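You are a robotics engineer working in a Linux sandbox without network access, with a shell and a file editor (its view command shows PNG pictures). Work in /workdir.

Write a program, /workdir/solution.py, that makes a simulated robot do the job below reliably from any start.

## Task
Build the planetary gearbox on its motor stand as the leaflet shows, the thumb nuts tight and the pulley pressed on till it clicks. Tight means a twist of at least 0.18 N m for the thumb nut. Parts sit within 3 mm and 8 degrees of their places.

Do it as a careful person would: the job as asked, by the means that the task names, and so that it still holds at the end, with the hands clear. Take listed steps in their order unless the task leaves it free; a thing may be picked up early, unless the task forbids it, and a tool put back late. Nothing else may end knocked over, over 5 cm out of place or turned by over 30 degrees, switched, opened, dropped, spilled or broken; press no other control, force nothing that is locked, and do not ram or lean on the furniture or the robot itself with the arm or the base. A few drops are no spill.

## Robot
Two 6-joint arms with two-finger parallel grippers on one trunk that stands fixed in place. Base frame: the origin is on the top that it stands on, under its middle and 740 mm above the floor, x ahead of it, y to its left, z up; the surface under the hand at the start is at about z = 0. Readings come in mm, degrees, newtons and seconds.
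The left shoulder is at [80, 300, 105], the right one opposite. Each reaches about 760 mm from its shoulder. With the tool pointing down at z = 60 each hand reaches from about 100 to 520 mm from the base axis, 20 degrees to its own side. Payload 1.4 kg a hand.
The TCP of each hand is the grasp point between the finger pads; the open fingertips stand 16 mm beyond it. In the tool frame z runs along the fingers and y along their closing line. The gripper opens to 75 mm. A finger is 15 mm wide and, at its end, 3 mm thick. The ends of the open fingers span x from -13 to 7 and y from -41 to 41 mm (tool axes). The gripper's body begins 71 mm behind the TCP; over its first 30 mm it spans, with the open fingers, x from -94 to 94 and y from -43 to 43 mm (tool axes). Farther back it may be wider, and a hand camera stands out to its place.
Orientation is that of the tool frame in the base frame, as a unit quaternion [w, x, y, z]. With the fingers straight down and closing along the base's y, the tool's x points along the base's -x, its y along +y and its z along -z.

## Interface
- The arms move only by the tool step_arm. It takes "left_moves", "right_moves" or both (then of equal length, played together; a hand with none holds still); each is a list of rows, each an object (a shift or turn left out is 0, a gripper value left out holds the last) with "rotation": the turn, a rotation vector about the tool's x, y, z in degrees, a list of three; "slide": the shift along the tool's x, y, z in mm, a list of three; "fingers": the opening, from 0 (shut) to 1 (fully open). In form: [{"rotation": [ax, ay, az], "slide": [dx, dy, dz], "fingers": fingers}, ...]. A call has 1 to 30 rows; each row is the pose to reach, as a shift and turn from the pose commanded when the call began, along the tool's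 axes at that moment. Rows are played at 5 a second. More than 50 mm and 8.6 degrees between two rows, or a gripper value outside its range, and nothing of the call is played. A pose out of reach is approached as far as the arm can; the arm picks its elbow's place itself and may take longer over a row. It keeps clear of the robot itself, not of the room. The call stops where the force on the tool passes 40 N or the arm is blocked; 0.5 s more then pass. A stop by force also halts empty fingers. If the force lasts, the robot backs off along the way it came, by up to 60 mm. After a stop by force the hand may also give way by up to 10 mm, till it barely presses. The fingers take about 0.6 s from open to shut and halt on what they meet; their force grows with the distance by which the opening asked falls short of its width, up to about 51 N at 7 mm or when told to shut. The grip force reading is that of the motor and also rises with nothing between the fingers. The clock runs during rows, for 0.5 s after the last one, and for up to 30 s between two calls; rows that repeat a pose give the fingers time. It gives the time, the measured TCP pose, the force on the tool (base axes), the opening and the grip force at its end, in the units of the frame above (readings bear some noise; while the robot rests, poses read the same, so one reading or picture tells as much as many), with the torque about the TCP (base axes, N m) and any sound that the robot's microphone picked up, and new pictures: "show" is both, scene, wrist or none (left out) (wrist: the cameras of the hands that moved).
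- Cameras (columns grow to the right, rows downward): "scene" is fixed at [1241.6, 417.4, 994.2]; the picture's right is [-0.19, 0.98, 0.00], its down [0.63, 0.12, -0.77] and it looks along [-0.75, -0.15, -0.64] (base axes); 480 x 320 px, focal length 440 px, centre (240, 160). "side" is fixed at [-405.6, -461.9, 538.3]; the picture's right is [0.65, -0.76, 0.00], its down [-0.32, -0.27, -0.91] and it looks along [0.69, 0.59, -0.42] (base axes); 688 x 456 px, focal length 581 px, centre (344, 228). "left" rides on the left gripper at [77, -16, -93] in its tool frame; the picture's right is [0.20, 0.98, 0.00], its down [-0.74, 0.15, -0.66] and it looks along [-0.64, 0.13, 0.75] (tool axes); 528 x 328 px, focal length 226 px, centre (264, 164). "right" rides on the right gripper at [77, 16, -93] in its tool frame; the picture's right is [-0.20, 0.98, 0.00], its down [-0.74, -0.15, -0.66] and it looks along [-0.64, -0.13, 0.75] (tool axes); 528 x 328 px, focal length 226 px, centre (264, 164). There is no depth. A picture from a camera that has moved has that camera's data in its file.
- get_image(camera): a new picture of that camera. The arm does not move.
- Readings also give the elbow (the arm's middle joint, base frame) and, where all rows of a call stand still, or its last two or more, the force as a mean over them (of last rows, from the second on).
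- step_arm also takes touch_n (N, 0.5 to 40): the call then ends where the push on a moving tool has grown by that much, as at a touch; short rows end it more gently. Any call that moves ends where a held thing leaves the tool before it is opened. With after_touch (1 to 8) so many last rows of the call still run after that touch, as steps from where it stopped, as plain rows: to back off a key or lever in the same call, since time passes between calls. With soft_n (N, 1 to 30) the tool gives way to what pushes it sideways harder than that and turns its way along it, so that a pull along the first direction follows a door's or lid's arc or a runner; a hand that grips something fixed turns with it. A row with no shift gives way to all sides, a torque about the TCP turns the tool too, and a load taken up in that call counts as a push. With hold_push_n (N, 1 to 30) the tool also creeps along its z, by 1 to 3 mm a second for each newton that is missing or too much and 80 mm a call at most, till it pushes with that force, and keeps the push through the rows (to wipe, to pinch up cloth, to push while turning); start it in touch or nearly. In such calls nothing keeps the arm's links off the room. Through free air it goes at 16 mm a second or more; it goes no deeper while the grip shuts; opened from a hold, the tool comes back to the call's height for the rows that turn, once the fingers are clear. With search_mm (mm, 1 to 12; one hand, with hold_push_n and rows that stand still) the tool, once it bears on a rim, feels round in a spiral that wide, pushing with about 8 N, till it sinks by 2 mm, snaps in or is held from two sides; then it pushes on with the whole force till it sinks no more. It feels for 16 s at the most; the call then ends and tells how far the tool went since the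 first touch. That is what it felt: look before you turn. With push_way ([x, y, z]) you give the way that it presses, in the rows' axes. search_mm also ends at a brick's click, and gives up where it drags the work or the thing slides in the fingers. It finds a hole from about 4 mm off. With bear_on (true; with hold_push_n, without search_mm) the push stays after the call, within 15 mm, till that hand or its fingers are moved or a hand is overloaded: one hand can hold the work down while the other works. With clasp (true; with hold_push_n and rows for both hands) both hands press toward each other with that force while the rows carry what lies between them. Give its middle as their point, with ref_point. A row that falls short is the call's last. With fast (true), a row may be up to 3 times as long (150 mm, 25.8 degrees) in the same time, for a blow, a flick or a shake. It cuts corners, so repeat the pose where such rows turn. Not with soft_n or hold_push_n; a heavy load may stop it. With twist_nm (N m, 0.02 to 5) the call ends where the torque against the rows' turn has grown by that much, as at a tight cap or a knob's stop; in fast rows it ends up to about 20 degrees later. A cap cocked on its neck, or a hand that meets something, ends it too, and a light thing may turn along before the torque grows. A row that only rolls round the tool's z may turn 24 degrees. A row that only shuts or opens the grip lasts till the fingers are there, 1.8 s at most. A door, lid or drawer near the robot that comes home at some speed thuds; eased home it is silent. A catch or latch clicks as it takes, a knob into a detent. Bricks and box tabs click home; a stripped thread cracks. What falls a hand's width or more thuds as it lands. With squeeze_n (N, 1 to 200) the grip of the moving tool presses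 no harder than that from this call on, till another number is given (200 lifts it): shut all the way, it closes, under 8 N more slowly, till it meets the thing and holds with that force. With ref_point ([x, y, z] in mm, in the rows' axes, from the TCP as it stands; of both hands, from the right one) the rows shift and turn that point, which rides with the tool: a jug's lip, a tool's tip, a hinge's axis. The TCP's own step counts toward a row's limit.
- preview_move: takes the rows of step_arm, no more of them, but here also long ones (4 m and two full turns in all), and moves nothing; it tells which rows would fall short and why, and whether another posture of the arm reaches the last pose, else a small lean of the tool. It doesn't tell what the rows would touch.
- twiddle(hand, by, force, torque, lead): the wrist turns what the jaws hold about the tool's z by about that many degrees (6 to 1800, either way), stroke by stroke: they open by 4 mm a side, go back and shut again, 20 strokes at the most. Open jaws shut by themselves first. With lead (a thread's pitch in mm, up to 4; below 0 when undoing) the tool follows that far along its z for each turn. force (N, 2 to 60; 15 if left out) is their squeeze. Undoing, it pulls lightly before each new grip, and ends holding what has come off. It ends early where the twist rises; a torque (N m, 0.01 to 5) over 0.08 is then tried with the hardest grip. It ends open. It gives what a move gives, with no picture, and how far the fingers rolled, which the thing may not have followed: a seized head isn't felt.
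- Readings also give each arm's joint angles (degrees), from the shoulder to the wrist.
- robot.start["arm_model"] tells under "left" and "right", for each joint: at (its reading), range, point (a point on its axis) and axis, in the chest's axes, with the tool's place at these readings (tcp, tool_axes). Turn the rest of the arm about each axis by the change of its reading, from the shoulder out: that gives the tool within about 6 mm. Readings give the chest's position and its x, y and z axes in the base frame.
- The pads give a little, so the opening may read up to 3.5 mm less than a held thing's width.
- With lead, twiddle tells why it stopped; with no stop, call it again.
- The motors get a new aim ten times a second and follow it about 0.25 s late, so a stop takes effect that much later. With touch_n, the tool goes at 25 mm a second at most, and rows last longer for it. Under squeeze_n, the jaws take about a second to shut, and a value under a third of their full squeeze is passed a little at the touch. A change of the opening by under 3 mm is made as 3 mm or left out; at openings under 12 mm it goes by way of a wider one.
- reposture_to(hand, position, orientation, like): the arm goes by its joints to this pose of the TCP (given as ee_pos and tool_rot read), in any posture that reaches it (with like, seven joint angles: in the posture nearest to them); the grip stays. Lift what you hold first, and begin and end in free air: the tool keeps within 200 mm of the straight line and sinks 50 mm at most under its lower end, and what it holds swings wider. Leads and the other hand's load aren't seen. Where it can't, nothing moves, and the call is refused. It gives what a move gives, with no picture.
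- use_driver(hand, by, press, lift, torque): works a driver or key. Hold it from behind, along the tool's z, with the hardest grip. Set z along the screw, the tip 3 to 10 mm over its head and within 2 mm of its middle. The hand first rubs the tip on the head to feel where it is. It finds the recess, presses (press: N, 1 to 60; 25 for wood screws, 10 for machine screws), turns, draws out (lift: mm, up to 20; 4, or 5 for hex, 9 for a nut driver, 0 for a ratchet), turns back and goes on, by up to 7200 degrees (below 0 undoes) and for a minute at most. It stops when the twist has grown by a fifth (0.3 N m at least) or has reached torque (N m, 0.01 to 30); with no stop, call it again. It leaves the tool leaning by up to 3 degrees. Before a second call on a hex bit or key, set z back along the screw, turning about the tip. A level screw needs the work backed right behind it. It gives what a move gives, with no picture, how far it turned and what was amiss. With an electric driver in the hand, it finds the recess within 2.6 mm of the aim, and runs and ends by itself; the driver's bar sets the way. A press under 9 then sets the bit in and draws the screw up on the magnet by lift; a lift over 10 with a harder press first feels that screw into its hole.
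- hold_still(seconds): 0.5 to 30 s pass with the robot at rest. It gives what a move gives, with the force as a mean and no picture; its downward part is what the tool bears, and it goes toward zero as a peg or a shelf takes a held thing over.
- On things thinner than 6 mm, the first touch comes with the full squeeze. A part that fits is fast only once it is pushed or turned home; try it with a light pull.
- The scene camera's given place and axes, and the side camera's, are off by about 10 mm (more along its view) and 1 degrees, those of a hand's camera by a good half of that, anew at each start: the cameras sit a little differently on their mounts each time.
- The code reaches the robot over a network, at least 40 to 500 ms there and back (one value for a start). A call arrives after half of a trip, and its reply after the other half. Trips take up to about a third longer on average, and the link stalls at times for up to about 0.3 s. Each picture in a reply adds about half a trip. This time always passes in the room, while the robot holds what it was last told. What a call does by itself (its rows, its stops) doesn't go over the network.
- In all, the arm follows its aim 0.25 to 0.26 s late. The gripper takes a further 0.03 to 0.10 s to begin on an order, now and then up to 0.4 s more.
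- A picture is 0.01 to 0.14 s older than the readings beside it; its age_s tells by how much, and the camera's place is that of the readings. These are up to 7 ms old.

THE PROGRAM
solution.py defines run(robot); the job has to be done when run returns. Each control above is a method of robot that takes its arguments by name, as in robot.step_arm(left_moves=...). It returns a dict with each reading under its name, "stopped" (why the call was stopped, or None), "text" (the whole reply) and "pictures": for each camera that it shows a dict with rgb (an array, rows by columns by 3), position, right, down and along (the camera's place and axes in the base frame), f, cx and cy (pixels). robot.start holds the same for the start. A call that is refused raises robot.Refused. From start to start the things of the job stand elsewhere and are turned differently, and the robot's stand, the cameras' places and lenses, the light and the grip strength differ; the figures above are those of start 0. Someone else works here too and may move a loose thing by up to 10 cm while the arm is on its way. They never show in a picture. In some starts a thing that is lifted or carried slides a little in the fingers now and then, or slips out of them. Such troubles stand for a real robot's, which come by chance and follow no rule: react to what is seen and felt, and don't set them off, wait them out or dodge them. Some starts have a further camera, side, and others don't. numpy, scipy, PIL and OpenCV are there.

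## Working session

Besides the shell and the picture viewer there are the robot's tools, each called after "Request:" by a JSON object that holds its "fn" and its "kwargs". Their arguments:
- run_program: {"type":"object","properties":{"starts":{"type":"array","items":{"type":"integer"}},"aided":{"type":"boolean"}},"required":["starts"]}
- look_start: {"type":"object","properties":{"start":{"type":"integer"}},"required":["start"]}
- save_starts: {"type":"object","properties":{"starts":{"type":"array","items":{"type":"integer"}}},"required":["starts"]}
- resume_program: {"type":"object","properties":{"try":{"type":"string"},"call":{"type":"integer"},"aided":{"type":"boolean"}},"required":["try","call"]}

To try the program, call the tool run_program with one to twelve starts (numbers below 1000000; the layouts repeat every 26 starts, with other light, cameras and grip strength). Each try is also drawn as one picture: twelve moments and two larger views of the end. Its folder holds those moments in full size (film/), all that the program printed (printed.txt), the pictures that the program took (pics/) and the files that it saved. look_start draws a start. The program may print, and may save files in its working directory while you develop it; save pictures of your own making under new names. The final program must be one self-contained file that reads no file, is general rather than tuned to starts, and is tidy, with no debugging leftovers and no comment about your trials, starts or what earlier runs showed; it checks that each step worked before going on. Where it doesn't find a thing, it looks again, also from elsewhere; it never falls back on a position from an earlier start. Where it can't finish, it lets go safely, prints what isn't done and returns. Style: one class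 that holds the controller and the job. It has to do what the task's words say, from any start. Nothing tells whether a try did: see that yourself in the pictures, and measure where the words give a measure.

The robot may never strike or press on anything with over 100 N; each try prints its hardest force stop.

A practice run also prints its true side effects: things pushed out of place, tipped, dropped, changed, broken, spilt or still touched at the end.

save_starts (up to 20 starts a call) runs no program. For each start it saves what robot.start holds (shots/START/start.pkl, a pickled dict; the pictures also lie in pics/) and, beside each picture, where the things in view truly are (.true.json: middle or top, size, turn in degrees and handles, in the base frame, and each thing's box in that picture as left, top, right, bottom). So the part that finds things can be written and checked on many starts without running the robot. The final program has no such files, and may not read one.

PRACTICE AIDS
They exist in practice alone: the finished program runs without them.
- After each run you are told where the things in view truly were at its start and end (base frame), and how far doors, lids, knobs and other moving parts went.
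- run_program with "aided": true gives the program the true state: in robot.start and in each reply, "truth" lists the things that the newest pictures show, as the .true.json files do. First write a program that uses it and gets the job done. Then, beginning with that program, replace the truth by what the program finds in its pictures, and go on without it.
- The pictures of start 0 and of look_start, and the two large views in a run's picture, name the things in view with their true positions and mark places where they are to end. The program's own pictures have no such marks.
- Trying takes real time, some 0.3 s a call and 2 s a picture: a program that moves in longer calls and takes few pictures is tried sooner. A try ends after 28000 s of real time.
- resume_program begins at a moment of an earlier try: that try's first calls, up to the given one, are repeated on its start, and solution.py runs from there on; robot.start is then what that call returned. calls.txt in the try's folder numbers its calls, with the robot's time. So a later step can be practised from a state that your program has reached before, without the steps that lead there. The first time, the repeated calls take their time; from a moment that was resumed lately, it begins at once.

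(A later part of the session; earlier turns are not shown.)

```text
  TRUE stand [307.89 165.08] 131.0 carr(0.3 0.5 79.0 y58 t0) sun(0.5 0.7 61.0 y-3 t0) plan(14.4 -26.0 84.0 y-15 t0) plan(15.7 27.3 84.0 y-14 t0) plan(15.1 25.1 61.0 y-15 t0) ring(0.4 0.6 80.0 y-1 t0) gear(0.4 0.3 75.0 y58 t0) carr(-0.4 -0.1 56.0 y58 t0) plan(14.4 -26.0 61.0 y-15 t0) plan(-29.3 1.5 84.0 y14 t0) plan(-30.0 0.7 61.0 y14 t0) ring(0.0 0.4 56.0 y-1 t0) outp(0.2 1.9 98.0 y58 t1) cove(0.4 0.5 105.0 y0 t0) bear(0.5 0.7 110.0 y0 t0)
== 18 call 745 t=1588 real 5796 cpu 171
  grasp pulley right at [-117. -104.] cost 9.4 tilt 10 direct False q [129.  -0. 122.  48.  92.  13.]
    width 38.1 inhand [ 0.35  0.04  0.52 -0.    0.09  0.32]
  grasp pulley left at [141.   8.] cost 1.7 tilt 0 direct True q [ 68.  10. 112.  55.  91.  80.]
    width 38.2 inhand [ 0.23  0.73  0.69  0.15 -0.04 -0.19]
   look 270 BAD ['planet 0.22 c1.00 s1 e0.2 x1.2']
    #778 line up [-0.94 -0.25 16.61  0.37  0.27 -0.07] 
    #780 line up [ 1.64 -0.06 18.46  0.08 -0.1   0.  ] 
   look 273 BAD ['planet 0.29 c1.00 s0 e0.2 x1.2']
    #782 line up [-0.56 -0.08 18.19  0.01  0.14 -0.33] 
    #783 sink 10.0 [-0.07  0.25 10.29 -0.09 -0.1   0.04] 
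    #784 sink 6.0 [ 0.16 -0.49  4.8   0.02  0.12 -0.21] 
    #786 press [-0.6, 0.6, 16.0] [306.2 161.3 135.1]  
   #787 t=1684 step_arm {'heard': 'snap'}
    #787 press [-0.1, 0.3, 22.5] [306.3 162.2 133. ]  
    #789 seen [ 0.1  -0.05 -0.93  0.2   0.42 -0.24] 
   look 275 BAD ['planet 0.27 c1.00 s1 e0.2 x1.2']
    #793 free [ 0.07 -0.4  -0.5  -0.32  0.38 -0.01] 
  TRUE stand [307.89 165.08] 131.0 carr(0.3 0.5 79.0 y58 t0) sun(0.5 0.7 61.0 y-3 t0) plan(13.7 -25.3 84.0 y-15 t0) plan(15.8 25.9 84.0 y-14 t0) plan(15.1 25.1 61.0 y-15 t0) ring(0.4 0.6 80.0 y-1 t0) gear(0.4 0.3 75.0 y58 t0) carr(-0.4 -0.1 56.0 y58 t0) plan(14.4 -26.0 61.0 y-15 t0) plan(-29.3 1.5 84.0 y14 t0) plan(-30.0 0.7 61.0 y-15 t0) ring(0.0 0.4 56.0 y-1 t0) outp(-0.4 1.1 98.0 y58 t0) cove(0.4 0.5 105.0 y0 t0) bear(0.5 0.7 110.0 y0 t0)
== 19 call 793 t=1690 real 6090 cpu 178
The gearbox is built.
  TRUE stand [307.89 165.08] 131.0 carr(0.3 0.5 79.0 y58 t0) sun(0.5 0.7 61.0 y-3 t0) plan(13.7 -25.3 84.0 y-15 t0) plan(15.8 25.9 84.0 y-14 t0) plan(15.1 25.1 61.0 y-15 t0) ring(0.4 0.6 80.0 y-1 t0) gear(0.4 0.3 75.0 y58 t0) carr(-0.4 -0.1 56.0 y58 t0) plan(14.4 -26.0 61.0 y-15 t0) plan(-29.3 1.5 84.0 y14 t0) plan(-30.0 0.7 61.0 y-15 t0) ring(0.0 0.4 56.0 y-1 t0) outp(-0.4 1.1 98.0 y58 t0) cove(0.4 0.5 105.0 y0 t0) bear(0.5 0.7 110.0 y0 t0)
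END built 19 real 6314

start 95: the program ran to its end; ended at 1613 s after 765 calls; force stops 0; side effects: none; picture: runs/042_start95/film.png
truly, at the start (base frame, mm): gearbox motor stand middle [217.0, 284.0, 61.0], turned -1.0 degrees; planet carrier middle [207.0, 690.0, 12.0], turned -112.0 degrees; sun gear middle [189.0, 10.0, 7.0], turned -168.0 degrees; planet gear middle [86.0, -18.0, 7.0], turned -36.0 degrees; planet gear middle [270.0, 49.0, 7.0], turned -38.0 degrees; planet gear middle [149.0, -224.0, 7.0], turned 20.0 degrees; ring gear middle [416.0, 438.0, 12.0], turned 173.0 degrees; geared carrier plate middle [71.0, 573.0, 12.0], turned 76.0 degrees; planet carrier middle [330.0, 604.0, 12.0], turned 124.0 degrees; planet gear middle [346.0, 223.0, 7.0], turned -19.0 degrees; planet gear middle [218.0, 174.0, 7.0], turned 24.0 degrees; planet gear middle [156.0, 76.0, 7.0], turned 98.0 degrees; ring gear middle [209.0, 446.0, 12.0], turned -115.0 degrees; output plate middle [102.0, 708.0, 18.0], turned -147.0 degrees; gearbox cover middle [405.0, 68.0, 7.0], turned -87.0 degrees; ball bearing middle [466.0, 223.0, 5.0], turned 79.0 degrees
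truly, at the end (base frame, mm): gearbox motor stand middle [215.0, 284.0, 61.0], turned -8.0 degrees; planet carrier middle [221.0, 277.0, 91.0], turned -127.0 degrees; sun gear middle [226.0, 283.0, 68.0], turned -126.0 degrees; planet gear middle [214.0, 310.0, 91.0], turned 82.0 degrees; planet gear middle [255.0, 279.0, 91.0], turned -39.0 degrees; planet gear middle [207.0, 259.0, 91.0], turned -131.0 degrees; ring gear middle [230.0, 288.0, 93.0], turned -128.0 degrees; geared carrier plate middle [234.0, 282.0, 87.0], turned -7.0 degrees; planet carrier middle [223.0, 290.0, 68.0], turned 113.0 degrees; planet gear middle [214.0, 311.0, 68.0], turned 83.0 degrees; planet gear middle [256.0, 279.0, 68.0], turned 19.0 degrees; planet gear middle [208.0, 259.0, 68.0], turned 109.0 degrees; ring gear middle [229.0, 288.0, 68.0], turned -128.0 degrees; output plate middle [222.0, 290.0, 116.0], turned 113.0 degrees; gearbox cover middle [219.0, 284.0, 111.0], turned -8.0 degrees; ball bearing middle [225.0, 282.0, 114.0], turned 81.0 degrees
.5, 55.0]}
    width 38.3 inhand [ 1.78  0.11  1.08  0.03 -0.11  0.18]
   #745 t=1572 step_arm {'head pan, tilt': [19.5, 55.0]}
   #746 t=1574 step_arm {'head pan, tilt': [19.5, 55.0]}
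   #748 t=1579 step_arm {'head pan, tilt': [19.5, 55.0]}
    #749 line up [-0.72 -0.33 17.27 -0.02  0.21  0.29] 
   #750 t=1583 step_arm {'head pan, tilt': [19.5, 55.0]}
    #751 line up [ 0.08 -0.65 18.06 -0.09 -0.3   0.18] 
   #752 t=1587 step_arm {'head pan, tilt': [19.5, 55.0]}
    #752 sink 10.0 [-0.1  -1.39 14.94 -0.36 -0.75 -0.03] 
   #753 t=1594 step_arm {'head pan, tilt': [19.5, 55.0]}
    #753 wriggle [ 0.92  0.37  9.7   0.29  0.24 -0.87] 
   #754 t=1597 step_arm {'head pan, tilt': [19.5, 55.0]}
    #754 sink 6.0 [-0.17  0.46  5.61 -0.07  0.16  0.17] 
   #755 t=1598 step_arm {'head pan, tilt': [19.5, 55.0]}
   #756 t=1600 step_arm {'head pan, tilt': [19.5, 55.0]}
    #756 press [-0.3, 0.0, 15.9] [223.6 281.8 135.6]  
   #757 t=1601 step_arm {'head pan, tilt': [19.5, 55.0], 'heard': 'snap'}
    #757 press [0.1, -0.6, 24.0] [223.9 281.4 134. ]  
   #758 t=1602 step_arm {'head pan, tilt': [19.5, 55.0]}
    #759 seen [-0.26 -0.14  0.01 -0.09  0.17  0.04] 
   #760 t=1604 step_arm {'head pan, tilt': [19.5, 55.0]}
   #761 t=1605 step_arm {'head pan, tilt': [19.5, 55.0]}
   #762 t=1608 step_arm {'head pan, tilt': [19.5, 55.0]}
    #763 free [-0.27 -0.16  0.03  0.01  0.37  0.09] 
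  TRUE stand [225.4  282.54] 172.0 carr(-0.1 -0.5 79.0 y-59 t0) sun(-0.5 -0.5 61.0 y2 t0) plan(15.1 -25.6 84.0 y15 t0) plan(-29.8 -0.6 84.0 y14 t0) plan(14.9 25.9 84.0 y12 t0) ring(-0.5 -0.4 80.0 y-0 t0) gear(-1.1 -0.5 75.0 y-59 t0) carr(-0.4 -0.6 56.0 y-59 t0) plan(15.2 -26.6 61.0 y-14 t0) plan(-30.8 -0.8 61.0 y12 t0) plan(14.0 25.7 61.0 y12 t0) ring(0.4 -0.3 56.0 y-0 t0) outp(0.5 -0.5 98.0 y-59 t0) cove(0.0 -0.6 105.0 y0 t0) bear(0.3 0.6 110.0 y-0 t0)
== 19 call 763 t=1608 real 5920 cpu 152
   #764 t=1612 step_arm {'head pan, tilt': [19.5, 55.0]}
   #765 t=1613 step_arm {'head pan, tilt': [19.5, 55.0]}
The gearbox is built.
  TRUE stand [225.4  282.54] 172.0 carr(-0.1 -0.5 79.0 y-59 t0) sun(-0.5 -0.5 61.0 y2 t0) plan(15.1 -25.6 84.0 y15 t0) plan(-29.8 -0.6 84.0 y14 t0) plan(14.9 25.9 84.0 y12 t0) ring(-0.5 -0.4 80.0 y-0 t0) gear(-1.1 -0.5 75.0 y-59 t0) carr(-0.4 -0.6 56.0 y-59 t0) plan(15.2 -26.6 61.0 y-14 t0) plan(-30.8 -0.8 61.0 y12 t0) plan(14.0 25.7 61.0 y12 t0) ring(0.4 -0.3 56.0 y-0 t0) outp(0.5 -0.5 98.0 y-59 t0) cove(0.0 -0.6 105.0 y0 t0) bear(0.3 0.6 110.0 y-0 t0)
END built 19 real 6133

start 81: the program ran to its end; ended at 1713 s after 775 calls; force stops 0; side effects: none; picture: runs/042_start81/film.png
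truly, at the start (base frame, mm): gearbox motor stand middle [202.0, -173.0, 61.0], turned -38.0 degrees; planet carrier middle [543.0, -396.0, 12.0], turned -35.0 degrees; sun gear middle [343.0, 16.0, 7.0], turned 12.0 degrees; planet gear middle [222.0, -73.0, 7.0], turned 23.0 degrees; planet gear middle [406.0, -134.0, 7.0], turned -60.0 degrees; planet gear middle [-30.0, 224.0, 7.0], turned 73.0 degrees; ring gear middle [322.0, -388.0, 12.0], turned 130.0 degrees; geared carrier plate middle [641.0, -348.0, 12.0], turned -4.0 degrees; planet carrier middle [595.0, -489.0, 12.0], turned -162.0 degrees; planet gear middle [-88.0, -72.0, 7.0], turned 138.0 degrees; planet gear middle [-9.0, 116.0, 7.0], turned -2.0 degrees; planet gear middle [262.0, -11.0, 7.0], turned 95.0 degrees; ring gear middle [478.0, -213.0, 12.0], turned 142.0 degrees; output plate middle [429.0, -485.0, 18.0], turned 167.0 degrees; gearbox cover middle [99.0, -119.0, 7.0], turned -138.0 degrees; ball bearing middle [226.0, 204.0, 5.0], turned 165.0 degrees
truly, at the end (base frame, mm): gearbox motor stand middle [195.0, -178.0, 61.0], turned -48.0 degrees; planet carrier middle [204.0, -178.0, 68.0], turned 69.0 degrees; sun gear middle [202.0, -186.0, 68.0], turned -43.0 degrees; planet gear middle [211.0, -157.0, 68.0], turned 69.0 degrees; planet gear middle [172.0, -190.0, 68.0], turned -156.0 degrees; planet gear middle [221.0, -208.0, 91.0], turned -167.0 degrees; ring gear middle [200.0, -192.0, 68.0], turned 72.0 degrees; geared carrier plate middle [204.0, -178.0, 87.0], turned 69.0 degrees; planet carrier middle [207.0, -191.0, 91.0], turned -48.0 degrees; planet gear middle [211.0, -157.0, 91.0], turned 43.0 degrees; planet gear middle [172.0, -192.0, 91.0], turned 15.0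 degrees; planet gear middle [220.0, -209.0, 68.0], turned -155.0 degrees; ring gear middle [208.0, -184.0, 93.0], turned -168.0 degrees; output plate middle [206.0, -191.0, 116.0], turned -48.0 degrees; gearbox cover middle [208.0, -184.0, 111.0], turned -168.0 degrees; thumb nut middle [163.0, -143.0, 117.0], turned 39.0 degrees
7.8  131.9]  
   look 261 BAD ['planet 0.29 c1.00 s1 e0.4 x1.4']
    #747 pushed [-0.27 -0.07  0.43  0.1  -0.11  0.  ] true [-0.73 -0.05  0.   -0.45]
  TRUE stand [ 202.03 -185.8 ] 132.0 carr(1.1 -0.0 56.0 y57 t0) sun(-0.1 0.2 61.0 y5 t0) plan(15.4 -25.9 61.0 y12 t0) plan(17.0 25.1 61.0 y-3 t0) plan(-29.2 0.8 84.0 y-14 t0) ring(0.0 0.0 56.0 y0 t0) gear(1.1 -0.0 75.0 y57 t0) carr(0.3 -0.3 79.0 y59 t0) plan(15.4 -25.9 84.0 y-14 t0) plan(16.2 25.8 84.0 y-12 t0) plan(-29.3 2.2 61.0 y-2 t0) ring(0.6 -0.0 80.0 y-0 t0) outp(0.3 -0.3 98.0 y59 t0) cove(0.6 -0.0 105.0 y-0 t0) bear(1.3 0.2 110.0 y0 t0)
== 18 call 747 t=1655 real 6779 cpu 162
  grasp pulley right at [133.  31.] cost 0.9 tilt 10 direct True q [ 77.  16. 104.  50.  92.  14.]
    width 38.2 inhand [ 0.2   0.08 -0.04  0.1   0.1   0.22]
   look 265 BAD ['planet 0.28 c1.00 s2 e0.3 x1.3']
   look 266 BAD ['planet 0.26 c1.00 s2 e0.3 x1.4']
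    #761 line up [ 0.69 -0.5  16.99  0.09  0.13 -0.01] 
   look 267 BAD ['planet 0.22 c1.00 s2 e0.3 x1.4', 'planet 0.28 c1.00 s1 e0.3 x1.4']
    #763 line up [-0.08  0.33 18.    0.05  0.04  0.07] 
    #764 sink 10.0 [ 0.7   0.5  10.81  0.21 -0.   -0.18] 
    #765 sink 6.0 [0.49 0.58 5.95 0.26 0.38 0.11] 
   #767 t=1700 step_arm {'heard': 'snap'}
    #767 press [2.2, 0.9, 17.5] [ 200.4 -192.2  137.2]  
   look 268 BAD ['planet 0.22 c1.00 s1 e0.3 x1.6']
    #769 seen [ 0.04  0.37 -0.41  2.27 -1.19  0.05] 
   look 269 BAD ['planet 0.27 c1.00 s1 e0.3 x1.3']
    #773 free [-0.07  0.24 -0.35  1.34 -0.86  0.28] 
  TRUE stand [ 202.03 -185.8 ] 132.0 carr(1.1 -0.0 56.0 y57 t0) sun(-0.1 0.2 61.0 y5 t0) plan(15.4 -25.9 61.0 y12 t0) plan(17.0 25.1 61.0 y-3 t0) plan(-29.2 0.8 84.0 y-14 t0) ring(0.0 0.0 56.0 y0 t0) gear(1.1 -0.0 75.0 y57 t0) carr(0.3 -0.2 79.0 y-60 t0) plan(15.4 -25.9 84.0 y-14 t0) plan(15.5 26.5 84.0 y-12 t0) plan(-29.3 2.2 61.0 y-2 t0) ring(0.6 -0.0 80.0 y-0 t0) outp(1.0 0.5 98.0 y-60 t0) cove(0.6 -0.0 105.0 y-0 t0) bear(0.6 -0.5 110.0 y0 t0)
== 19 call 773 t=1707 real 7049 cpu 165
The gearbox is built.
  TRUE stand [ 202.03 -185.8 ] 132.0 carr(1.1 -0.0 56.0 y57 t0) sun(-0.1 0.2 61.0 y5 t0) plan(15.4 -25.9 61.0 y12 t0) plan(17.0 25.1 61.0 y-3 t0) plan(-29.2 0.8 84.0 y-14 t0) ring(0.0 0.0 56.0 y0 t0) gear(1.1 -0.0 75.0 y57 t0) carr(0.3 -0.2 79.0 y-60 t0) plan(15.4 -25.9 84.0 y-14 t0) plan(15.5 26.5 84.0 y-12 t0) plan(-29.3 2.2 61.0 y-2 t0) ring(0.6 -0.0 80.0 y-0 t0) outp(1.0 0.5 98.0 y-60 t0) cove(0.6 -0.0 105.0 y-0 t0) bear(0.6 -0.5 110.0 y0 t0)
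END built 19 real 7260

start 85: the program ran to its end; ended at 1806 s after 901 calls; force stops 0; side effects: none; picture: runs/042_start85/film.png
truly, at the start (base frame, mm): gearbox motor stand middle [439.0, 138.0, 61.0], turned -172.0 degrees; planet carrier middle [148.0, 398.0, 12.0], turned 59.0 degrees; sun gear middle [478.0, -360.0, 7.0], turned -115.0 degrees; planet gear middle [229.0, -189.0, 7.0], turned 40.0 degrees; planet gear middle [290.0, 105.0, 7.0], turned -155.0 degrees; planet gear middle [251.0, -400.0, 7.0], turned 86.0 degrees; ring gear middle [429.0, 336.0, 12.0], turned -93.0 degrees; geared carrier plate middle [140.0, 524.0, 12.0], turned 108.0 degrees; planet carrier middle [350.0, 461.0, 12.0], turned 89.0 degrees; planet gear middle [208.0, 110.0, 7.0], turned -177.0 degrees; planet gear middle [284.0, -300.0, 7.0], turned -21.0 degrees; planet gear middle [415.0, -129.0, 7.0], turned -114.0 degrees; ring gear middle [291.0, 276.0, 12.0], turned -90.0 degrees; output plate middle [454.0, 472.0, 18.0], turned -106.0 degrees; gearbox cover middle [543.0, -43.0, 7.0], turned -40.0 degrees; ball bearing middle [153.0, 5.0, 5.0], turned -28.0 degrees
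truly, at the end (base frame, mm): gearbox motor stand middle [437.0, 139.0, 61.0], turned -172.0 degrees; planet carrier middle [430.0, 145.0, 91.0], turned 68.0 degrees; sun gear middle [427.0, 138.0, 68.0], turned -56.0 degrees; planet gear middle [439.0, 165.0, 68.0], turned 10.0 degrees; planet gear middle [445.0, 114.0, 68.0], turned -169.0 degrees; planet gear middle [438.0, 165.0, 91.0], turned -141.0 degrees; ring gear middle [434.0, 139.0, 93.0], turned -172.0 degrees; geared carrier plate middle [432.0, 132.0, 87.0], turned -52.0 degrees; planet carrier middle [432.0, 132.0, 68.0], turned -53.0 degrees; planet gear middle [397.0, 134.0, 68.0], turned -49.0 degrees; planet gear middle [445.0, 114.0, 91.0], turned 39.0 degrees; planet gear middle [397.0, 134.0, 91.0], turned 38.0 degrees; ring gear middle [423.0, 143.0, 68.0], turned -52.0 degrees; output plate middle [419.0, 137.0, 116.0], turned -172.0 degrees; gearbox cover middle [425.0, 132.0, 111.0], turned 68.0 degrees; ball bearing middle [427.0, 138.0, 114.0], turned 21.0 degrees
   #878 t=1762 step_arm {'head pan, tilt': [8.7, 60.2]}
   #880 t=1765 step_arm {'head pan, tilt': [8.7, 60.2]}
    width 38.7 inhand [ 0.15  0.1  -0.64 -0.02 -0.22  0.05]
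   #881 t=1770 step_arm {'head pan, tilt': [8.7, 60.2]}
   #882 t=1771 step_arm {'head pan, tilt': [8.7, 60.2]}
   look 307 BAD ['bearing 0.20 c1.00 s2 e0.2 x1.3']
   #884 t=1776 step_arm {'head pan, tilt': [8.7, 60.2]}
    #885 line up [ 0.55 -0.47 17.14  0.12 -0.12 -0.17] 
   #886 t=1780 step_arm {'head pan, tilt': [8.7, 60.2]}
    #887 line up [-0.23  1.12 18.79  0.1   0.11 -0.12] 
   #888 t=1784 step_arm {'head pan, tilt': [8.7, 60.2]}
    #889 line up [ 0.6  -0.45 17.94 -0.05  0.03 -0.2 ] 
   #890 t=1788 step_arm {'head pan, tilt': [8.7, 60.2]}
    #890 sink 9.9 [ 0.25  0.23  9.07  0.2   0.18 -0.14] 
   #891 t=1790 step_arm {'head pan, tilt': [8.7, 60.2]}
    #891 sink 6.0 [-0.48 -0.11  5.75  0.1   0.23 -0.13] 
   #892 t=1792 step_arm {'head pan, tilt': [8.7, 60.2]}
   #893 t=1793 step_arm {'head pan, tilt': [8.7, 60.2], 'heard': 'snap'}
    #893 press [-2.0, -0.5, 15.9] [424.2 137.3 135.9]  
   #894 t=1794 step_arm {'head pan, tilt': [8.7, 60.2]}
    #895 seen [ 0.39  0.42 -0.74  0.1  -0.27 -0.37] 
   #896 t=1796 step_arm {'head pan, tilt': [8.7, 60.2]}
   #897 t=1797 step_arm {'head pan, tilt': [8.7, 60.2]}
   #898 t=1800 step_arm {'head pan, tilt': [8.7, 60.2]}
    #899 free [ 0.09  0.29 -0.34  0.47 -0.56 -0.48] 
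  TRUE stand [426.6  137.54] 8.0 carr(0.7 0.4 79.0 y-60 t0) sun(0.5 0.4 61.0 y-4 t0) plan(16.1 25.5 61.0 y-13 t0) plan(14.9 -25.9 61.0 y-12 t0) plan(15.1 25.6 84.0 y-14 t0) ring(1.0 0.4 80.0 y0 t0) gear(0.8 0.3 75.0 y-60 t0) carr(0.9 0.3 56.0 y59 t0) plan(-29.8 0.6 61.0 y-12 t0) plan(14.9 -25.9 84.0 y-14 t0) plan(-29.8 0.6 84.0 y-15 t0) ring(0.4 0.3 56.0 y0 t0) outp(-0.1 0.5 98.0 y-60 t0) cove(0.9 0.4 105.0 y-0 t0) bear(0.5 0.4 110.0 y0 t0)
== 19 call 899 t=1800 real 5333 cpu 173
   #900 t=1804 step_arm {'head pan, tilt': [8.7, 60.2]}
   #901 t=1806 step_arm {'head pan, tilt': [8.7, 60.2]}
The gearbox is built.
  TRUE stand [426.6  137.54] 8.0 carr(0.7 0.4 79.0 y-60 t0) sun(0.5 0.4 61.0 y-4 t0) plan(16.1 25.5 61.0 y-13 t0) plan(14.9 -25.9 61.0 y-12 t0) plan(15.1 25.6 84.0 y-14 t0) ring(1.0 0.4 80.0 y0 t0) gear(0.8 0.3 75.0 y-60 t0) carr(0.9 0.3 56.0 y59 t0) plan(-29.8 0.6 61.0 y-12 t0) plan(14.9 -25.9 84.0 y-14 t0) plan(-29.8 0.6 84.0 y-15 t0) ring(0.4 0.3 56.0 y0 t0) outp(-0.1 0.5 98.0 y-60 t0) cove(0.9 0.4 105.0 y-0 t0) bear(0.5 0.4 110.0 y0 t0)
END built 19 real 5578

start 74: the program ran to its end; ended at 1543 s after 764 calls; force stops 1, the hardest at 41 N; side effects: none; picture: runs/042_start74/film.png
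truly, at the start (base frame, mm): gearbox motor stand middle [322.0, 208.0, 61.0], turned 93.0 degrees; planet carrier middle [190.0, 333.0, 12.0], turned 164.0 degrees; sun gear middle [291.0, -166.0, 7.0], turned -144.0 degrees; planet gear middle [101.0, -159.0, 7.0], turned 136.0 degrees; planet gear middle [199.0, 187.0, 7.0], turned -97.0 degrees; planet gear middle [522.0, -191.0, 7.0], turned 177.0 degrees; ring gear middle [442.0, 380.0, 12.0], turned 88.0 degrees; geared carrier plate middle [475.0, 553.0, 12.0], turned -54.0 degrees; planet carrier middle [293.0, 619.0, 12.0], turned 117.0 degrees; planet gear middle [492.0, 148.0, 7.0], turned -106.0 degrees; planet gear middle [253.0, -333.0, 7.0], turned -161.0 degrees; planet gear middle [461.0, -293.0, 7.0], turned -149.0 degrees; ring gear middle [159.0, 479.0, 12.0], turned 172.0 degrees; output plate middle [165.0, 621.0, 18.0], turned 59.0 degrees; gearbox cover middle [408.0, -40.0, 7.0], turned 84.0 degrees; ball bearing middle [165.0, 101.0, 5.0], turned 2.0 degrees
truly, at the end (base frame, mm): gearbox motor stand middle [321.0, 207.0, 61.0], turned 93.0 degrees; planet carrier middle [320.0, 225.0, 68.0], turned 94.0 degrees; planet gear middle [348.0, 204.0, 91.0], turned -146.0 degrees; planet gear middle [347.0, 204.0, 68.0], turned -90.0 degrees; planet gear middle [296.0, 200.0, 91.0], turned -118.0 degrees; ring gear middle [321.0, 211.0, 93.0], turned 93.0 degrees; geared carrier plate middle [315.0, 213.0, 87.0], turned -146.0 degrees; planet carrier middle [320.0, 225.0, 91.0], turned 94.0 degrees; planet gear middle [318.0, 248.0, 68.0], turned -88.0 degrees; planet gear middle [296.0, 201.0, 68.0], turned -92.0 degrees; planet gear middle [319.0, 247.0, 91.0], turned 33.0 degrees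; ring gear middle [321.0, 211.0, 68.0], turned 93.0 degrees; output plate middle [314.0, 213.0, 116.0], turned -146.0 degrees; gearbox cover middle [321.0, 211.0, 111.0], turned 93.0 degrees; ball bearing middle [320.0, 217.0, 114.0], turned 31.0 degrees; thumb nut middle [324.0, 160.0, 117.0], turned -168.0 degrees
 0.24  0.   -0.16]
  TRUE stand [320.45 217.49] -87.0 carr(-0.0 0.1 56.0 y-59 t0) sun(-0.5 0.6 61.0 y4 t0) plan(14.9 26.8 84.0 y-15 t0) plan(14.9 25.8 61.0 y12 t0) plan(15.2 -25.3 84.0 y13 t0) ring(0.0 0.2 80.0 y0 t0) gear(0.3 0.8 75.0 y-59 t0) carr(0.0 0.9 79.0 y-60 t0) plan(-30.6 -0.9 61.0 y14 t0) plan(15.2 -25.3 61.0 y10 t0) plan(-29.5 1.1 84.0 y-15 t0) ring(0.0 0.2 56.0 y0 t0) outp(0.4 0.8 98.0 y-60 t0) cove(0.0 0.2 105.0 y0 t0) bear(-0.5 0.6 110.0 y0 t0)
== 18 call 732 t=1483 real 5190 cpu 149
    #739 settle [ 1.26 -0.67 -0.68  0.1   0.42 -0.04] 
  grasp pulley left at [179. -87.] cost 1.4 tilt 10 direct True q [72. 31. 84. 58. 91. 11.]
    width 38.6 inhand [-0.27  0.95  0.42  0.26  0.08 -0.07]
   look 260 BAD ['planet 0.20 c1.00 s3 e0.4 x1.4']
   look 261 BAD ['planet 0.19 c1.00 s2 e0.4 x1.4']
    #749 line up [-0.96  0.32 16.03 -0.24  0.45  0.1 ] 
   look 262 BAD ['planet 0.21 c1.00 s1 e0.4 x1.4']
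    #751 line up [ 0.5   0.29 18.04 -0.03 -0.12  0.04] 
    #752 sink 10.0 [ 0.62 -0.17  9.51  0.   -0.02  0.03] 
    #753 sink 6.0 [ 0.3  -0.28  6.16 -0.17 -0.21 -0.22] 
    #755 press [1.9, -0.5, 19.1] [320.2 222.5 135.7]  
   #756 t=1532 step_arm {'heard': 'snap'}
    #756 press [1.0, -0.1, 24.5] [318.7 222.  132.6]  
   look 263 BAD ['planet 0.24 c1.00 s1 e0.3 x1.6', 'planet 0.29 c1.00 s0 e0.2 x1.4']
    #758 seen [-0.02 -1.02 -0.42 -0.16 -0.01 -0.54] 
   look 264 BAD ['planet 0.24 c1.00 s2 e0.3 x1.4', 'planet 0.30 c1.00 s1 e0.2 x1.2']
    #762 free [-0.19 -0.98 -0.46 -0.2   0.07 -0.3 ] 
  TRUE stand [320.45 217.49] -87.0 carr(-0.0 0.1 56.0 y-59 t0) sun(-0.5 0.6 61.0 y4 t0) plan(14.9 26.8 84.0 y-14 t0) plan(14.9 25.8 61.0 y12 t0) plan(16.2 -25.3 84.0 y14 t0) ring(0.0 0.2 80.0 y0 t0) gear(0.3 0.8 75.0 y-59 t0) carr(-0.0 0.1 79.0 y-59 t0) plan(-30.6 -0.9 61.0 y14 t0) plan(15.2 -25.3 61.0 y10 t0) plan(-29.5 0.1 84.0 y-15 t0) ring(0.0 0.2 56.0 y0 t0) outp(0.3 -0.2 98.0 y-59 t0) cove(0.0 0.2 105.0 y0 t0) bear(0.5 -0.5 110.0 y-0 t0)
== 19 call 762 t=1538 real 5451 cpu 152
The gearbox is built.
  TRUE stand [320.45 217.49] -87.0 carr(-0.0 0.1 56.0 y-59 t0) sun(-0.5 0.6 61.0 y4 t0) plan(14.9 26.8 84.0 y-14 t0) plan(14.9 25.8 61.0 y12 t0) plan(16.2 -25.3 84.0 y14 t0) ring(0.0 0.2 80.0 y0 t0) gear(0.3 0.8 75.0 y-59 t0) carr(-0.0 0.1 79.0 y-59 t0) plan(-30.6 -0.9 61.0 y14 t0) plan(15.2 -25.3 61.0 y10 t0) plan(-29.5 0.1 84.0 y-15 t0) ring(0.0 0.2 56.0 y0 t0) outp(0.3 -0.2 98.0 y-59 t0) cove(0.0 0.2 105.0 y0 t0) bear(0.5 -0.5 110.0 y-0 t0)
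END built 19 real 5651
```

```bash
cd /workdir; ls; ls runs | tail -15; grep "^Step" runs/042_*/printed.txt
```

```text
__pycache__
dev
layouts.py
pics
runs
shots
solution.py
src
src_032
src_036
src_037a
src_039
src_040
src_042
start0
view
040_start67
040_start69
041_start37
042_start37
042_start60
042_start71
042_start72
042_start73
042_start74
042_start75
042_start77
042_start81
042_start84
042_start85
042_start95
runs/042_start60/printed.txt:Step 5 (planet): the right arm was held up: out of reach.
runs/042_start60/printed.txt:Step 5 (planet): the right arm was held up: out of reach.
runs/042_start60/printed.txt:Step 9 (planet): the right arm was held up: out of reach.
runs/042_start60/printed.txt:Step 9 (planet): the right arm was held up: out of reach.
runs/042_start60/printed.txt:Step 9 (planet): the right arm was held up: out of reach.
runs/042_start60/printed.txt:Step 9 (planet): the right arm was held up: out of reach.
runs/042_start60/printed.txt:Step 11 (planet): the planet was out of reach.
runs/042_start60/printed.txt:Step 11 (planet): the planet was out of reach.
runs/042_start60/printed.txt:Step 11 (planet): the right arm was held up: out of reach.
runs/042_start60/printed.txt:Step 11 (planet): the right arm was held up: stopped in row 4 (right hand): the arm was blocked (arm near the robot's body); the commanded pose is now the measured one.
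runs/042_start60/printed.txt:Step 11 (planet): the planet was out of reach.
runs/042_start73/printed.txt:Step 2 (sun): the sun is not where it was seen.
runs/042_start73/printed.txt:Step 18 (bearing): the bearing cannot be seated as it is held.
runs/042_start73/printed.txt:Step 18 (bearing): the bearing cannot be seated as it is held.
runs/042_start73/printed.txt:Step 19 (pulley): a short straight move is out of reach.
runs/042_start73/printed.txt:Step 19 (pulley): the pulley cannot be seated as it is held.
runs/042_start75/printed.txt:Step 8 (carrier): the right arm was held up: out of reach.
runs/042_start75/printed.txt:Step 8 (carrier): the carrier was out of reach.
runs/042_start77/printed.txt:Step 14 (cover): the cover is not where it was seen.
runs/042_start77/printed.txt:Step 14 (cover): the cover is not where it was seen.
runs/042_start81/printed.txt:Step 4 (planet): the planet is not where it was seen.
runs/042_start84/printed.txt:Step 3 (planet): the planet is not where it was seen.
runs/042_start85/printed.txt:Step 2 (sun): the sun is not where it was seen.
runs/042_start95/printed.txt:Step 17 (nut): the hand does not settle over the nut.
```

```bash
cd /workdir; python3 dev/phase.py "range(1,15)" runs/042_start77 runs/042_start81 runs/042_start71; grep -n "carrier turned" runs/042_start77/printed.txt runs/042_start81/printed.txt
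```

```text
runs/042_start77
   1 C56(0.9 -0.4 +0)
   2 C56(0.9 -0.4 +0) s+0
   3 C56(-0.3 -1.3 -1) s-2 p[-2 +0 d2.1]
   4 C56(-0.0 -0.4 +1) p[+3 +0 d1.4] s+2 p[+1 +2 d1.5]
   5 C56(0.7 -1.3 -1) p[-1 +0 d1.1] p[+1 +0 d0.6] s-2 p[-3 -2 d1.4]
   6 C56(-0.6 1.1 -5) R(1.0 0.1 +0) p[-5 -13 d2.6] p[-7 +14 d3.5] s-1 p[-2 +0 d1.4]
   7 C56(-0.2 0.9 -2) R(1.0 0.1 +0) p[-2 +11 d1.4] p[-5 +10 d2.4] s+9 p[+0 -6 d0.9] G(-0.1 0.8 -1)
   8 C56(-0.3 1.0 -3) R(1.0 0.1 +0) p[-4 +13 d2.4] p[-5 +11 d2.5] s+6 p[-1 -5 d0.4] G(-0.3 1.0 -3) C79(-1.5 0.8 +0)
   9 C56(-0.3 1.0 -3) R(1.0 0.1 +0) p[-4 +13 d2.4] p[-7 +12 d3.5] s+5 p[-1 -4 d0.4] G(-0.4 -0.0 -3) C79(-0.4 -0.2 -1) p[-1 +0 d0.6]
  10 C56(-0.4 1.0 -4) R(1.0 0.1 +0) p[-4 -15 d2.4] p[-7 +13 d3.5] s+1 p[-2 -2 d1.4] G(0.6 1.0 -4) C79(0.5 0.7 +0) p[+2 +3 d1.0] p[-1 +3 d0.6]
  11 C56(-0.6 1.1 -5) R(1.0 0.1 +0) p[-5 -14 d2.6] p[-7 +14 d3.5] s+0 p[-2 -1 d1.4] G(-0.6 1.1 -5) C79(-0.2 1.9 -2) p[-2 +1 d1.7] p[-5 -1 d2.4] p[+0 -1 d0.9]
  12 C56(-0.6 0.1 -5) R(1.0 -0.9 +0) p[-5 -14 d2.6] p[-7 +14 d3.5] s+0 p[-2 -1 d1.4] G(-0.6 1.1 -5) C79(-0.2 0.9 -2) R(-0.0 -0.9 +0) p[-1 +2 d0.5] p[-3 +4 d1.5] p[-1 +0 d0.4]
  13 C56(-0.6 0.1 -5) R(1.0 -0.9 +0) p[-5 -14 d2.6] p[-7 +14 d3.5] s+0 p[-2 -1 d1.4] G(-0.6 1.1 -5) C79(-0.4 -0.2 -1) R(0.0 0.1 +0) p[-1 +2 d0.5] p[-1 +3 d0.6] p[-1 +3 d0.4] O(0.0 0.5 -1)
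  14 C56(-0.6 0.1 -5) R(1.0 -0.9 +0) p[-5 -14 d2.6] p[-7 +14 d3.5] s+0 p[-2 -1 d1.4] G(-0.6 1.1 -5) C79(-0.3 -0.1 -2) R(0.0 0.1 +0) p[-1 +2 d0.5] p[-1 +3 d0.6] p[-1 +3 d0.4] O(0.0 0.4 -2)
runs/042_start81
   1 C56(-0.5 -0.4 +0)
   2 C56(0.7 -0.8 +2) s+0
   3 C56(0.0 0.0 +2) p[+1 +0 d0.9] s+4
   4 C56(0.2 0.1 +1) p[+1 +0 d0.5] s+2 p[+1 +0 d0.6]
   5 C56(0.2 0.1 +1) p[+1 -3 d0.5] p[+1 +0 d1.1] s+4 p[+1 -1 d0.6]
   6 R(-0.6 -0.3 +0) C56(0.9 0.5 -5) p[-3 -1 d1.6] p[-5 -14 d2.8] s+0 p[-6 +14 d3.1]
   7 R(-0.6 -0.3 +0) C56(0.5 0.3 -2) p[+1 -6 d0.5] p[-4 +11 d2.2] s+10 p[-4 +9 d2.3] G(0.4 0.2 -1)
   8 R(-0.6 -0.3 +0) C56(0.6 0.4 -3) p[-1 -4 d0.6] p[-4 +13 d2.2] s+6 p[-4 +12 d2.3] G(0.6 0.4 -3) C79(0.8 -0.7 +0)
   9 R(-0.6 -0.3 +0) C56(0.6 0.4 -3) p[-1 -4 d0.6] p[-4 +13 d2.2] s+5 p[-4 +12 d2.3] G(1.2 -0.4 -3) C79(0.8 -0.9 -1) p[-1 +0 d1.8]
  10 R(-0.6 -0.3 +0) C56(0.6 0.4 -3) p[-1 -4 d0.6] p[-5 +13 d2.8] s+5 p[-4 +12 d2.3] G(0.6 0.4 -3) C79(1.6 -0.8 -5) p[-4 -4 d2.6] p[-7 -10 d3.9]
  11 R(-0.6 -0.3 +0) C56(0.6 0.4 -3) p[-1 -4 d0.6] p[-5 +13 d2.8] s+5 p[-4 +12 d2.3] G(0.6 0.4 -3) C79(1.6 -0.4 -2) p[-1 -1 d0.9] p[-1 +0 d2.1] p[-4 -1 d2.3]
  12 R(-0.6 -0.3 +0) C56(0.6 0.4 -3) p[-1 -4 d0.6] p[-5 +13 d2.8] s+5 p[-4 +12 d2.3] G(0.6 0.4 -3) C79(0.2 -0.1 -1) R(0.4 0.1 -1) p[-1 -1 d0.6] p[-1 +0 d0.9] p[-2 +3 d0.8]
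  13 R(-0.6 -0.3 +0) C56(0.6 0.4 -3) p[-1 -4 d0.6] p[-5 +13 d2.8] s+5 p[-4 +12 d2.3] G(0.6 0.4 -3) C79(0.2 -0.2 -2) R(0.4 0.1 -1) p[-1 -1 d0.9] p[-1 +1 d0.9] p[-2 +2 d0.8] O(1.0 0.4 -2)
  14 R(-0.6 -0.3 +0) C56(0.6 0.4 -3) p[-1 -4 d0.6] p[-5 +13 d2.8] s+5 p[-4 +12 d2.3] G(0.6 0.4 -3) C79(0.2 -0.1 -1) R(0.4 0.1 -1) p[-1 -1 d0.6] p[+0 +1 d0.1] p[-2 +2 d0.8] O(-0.6 -0.7 -1)
runs/042_start71
   1 C56(0.5 0.1 +0)
   2 C56(-0.5 0.4 +0) s+0
   3 C56(-0.6 0.4 +1) p[+1 -1 d0.7] s+4
   4 C56(-0.4 0.5 -1) p[-3 +0 d1.5] p[-1 -2 d0.7] s-1
   5 C56(-0.6 -0.4 -2) p[-3 -1 d1.5] p[-1 -2 d0.7] s-3 p[-2 -1 d1.3]
   6 R(-0.8 -0.2 -0) C56(-0.7 -0.5 -1) p[-1 +2 d0.7] p[-1 +2 d0.8] s-3 p[-1 +0 d0.8]
   7 R(-0.8 -0.2 -0) C56(-0.4 0.5 -1) p[-3 +2 d1.5] p[-1 +3 d0.7] s-4 p[+1 +2 d0.3] G(-0.7 0.7 -1)
   8 R(-0.8 -0.2 -0) C56(-0.4 0.5 -1) p[-3 +1 d1.5] p[-1 +3 d0.7] s-4 p[-1 +3 d0.8] G(-0.0 -0.6 -1) C79(-0.7 -0.5 -1)
   9 R(-0.8 -0.2 -0) C56(0.3 -0.8 -1) p[-1 +1 d0.7] p[-1 +4 d0.8] s-4 p[-1 +3 d0.8] G(0.9 -0.9 -1) C79(0.3 -0.8 -1) p[-1 +0 d0.8]
  10 R(0.2 -0.5 -0) C56(0.4 -0.7 -2) p[-1 +3 d0.7] p[-1 +3 d0.7] s-6 p[-3 +4 d1.7] G(-0.0 -0.8 -3) C79(0.1 -1.7 -2) p[-1 +0 d1.8] p[-1 -1 d0.8]
  11 R(0.2 -0.5 -0) C56(0.5 -0.6 -3) p[-1 +3 d0.7] p[-1 +2 d0.7] s-7 p[-4 +3 d2.0] G(-0.0 -0.8 -3) C79(-0.9 -1.3 -2) p[-3 +0 d1.7] p[+1 -1 d0.7] p[-2 +0 d2.2]
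  12 R(0.2 -0.5 -0) C56(0.4 -0.7 -2) p[-1 +3 d0.7] p[-1 +2 d0.7] s-7 p[-2 +3 d1.3] G(-0.0 -0.8 -3) C79(-0.7 -0.5 -1) R(-0.8 -0.2 -0) p[-1 +3 d0.7] p[+1 +0 d0.7] p[-2 +1 d1.3]
  13 C56(-0.3 -0.3 -4) R(0.2 -0.5 -0) p[-4 +2 d2.2] p[-3 +3 d1.6] s-7 p[-3 +3 d1.7] G(-0.7 0.3 -4) C79(-0.4 -0.3 -3) R(0.6 0.4 -1) p[-3 +1 d1.5] p[-3 +1 d1.6] p[-1 +1 d0.8] O(-0.7 0.3 -4)
  14 C56(-0.3 -0.3 -4) R(0.3 -0.5 -1) p[-4 +2 d2.2] p[-3 +3 d1.6] s-7 p[-3 +3 d1.7] G(-0.7 0.3 -4) C79(-0.4 -0.3 -3) R(0.6 0.4 -1) p[-3 +1 d1.5] p[-2 +1 d1.6] p[-1 +2 d0.8] O(-1.0 -0.5 -3)
runs/042_start77/printed.txt:37:    #100 carrier turned 2.3  
runs/042_start77/printed.txt:38:    #102 carrier turned -0.7  
runs/042_start77/printed.txt:53:    #132 carrier turned 0.3  
runs/042_start77/printed.txt:66:    #158 carrier turned -1.3  
runs/042_start77/printed.txt:99:    #217 carrier turned -4.6  
runs/042_start77/printed.txt:100:    #219 carrier turned -1.6  
runs/042_start77/printed.txt:128:    #277 carrier turned 0.6  
runs/042_start77/printed.txt:143:    #307 carrier turned -2.4  
runs/042_start77/printed.txt:144:    #309 carrier turned -0.4  
runs/042_start77/printed.txt:162:    #335 carrier turned -2.9  
runs/042_start77/printed.txt:164:    #337 carrier turned -2.0  
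runs/042_start77/printed.txt:166:    #339 carrier turned -2.1  
runs/042_start81/printed.txt:33:    #100 carrier turned 1.8  
runs/042_start81/printed.txt:49:    #130 carrier turned 1.7  
runs/042_start81/printed.txt:63:    #157 carrier turned 3.1  
runs/042_start81/printed.txt:64:    #159 carrier turned 0.3  
runs/042_start81/printed.txt:93:    #211 carrier turned -5.2  
runs/042_start81/printed.txt:95:    #213 carrier turned -1.3  
runs/042_start81/printed.txt:125:    #261 carrier turned -2.0  
runs/042_start81/printed.txt:126:    #263 carrier turned -1.1  
runs/042_start81/printed.txt:138:    #288 carrier turned -1.0  
runs/042_start81/printed.txt:155:    #336 carrier turned -1.2  
```

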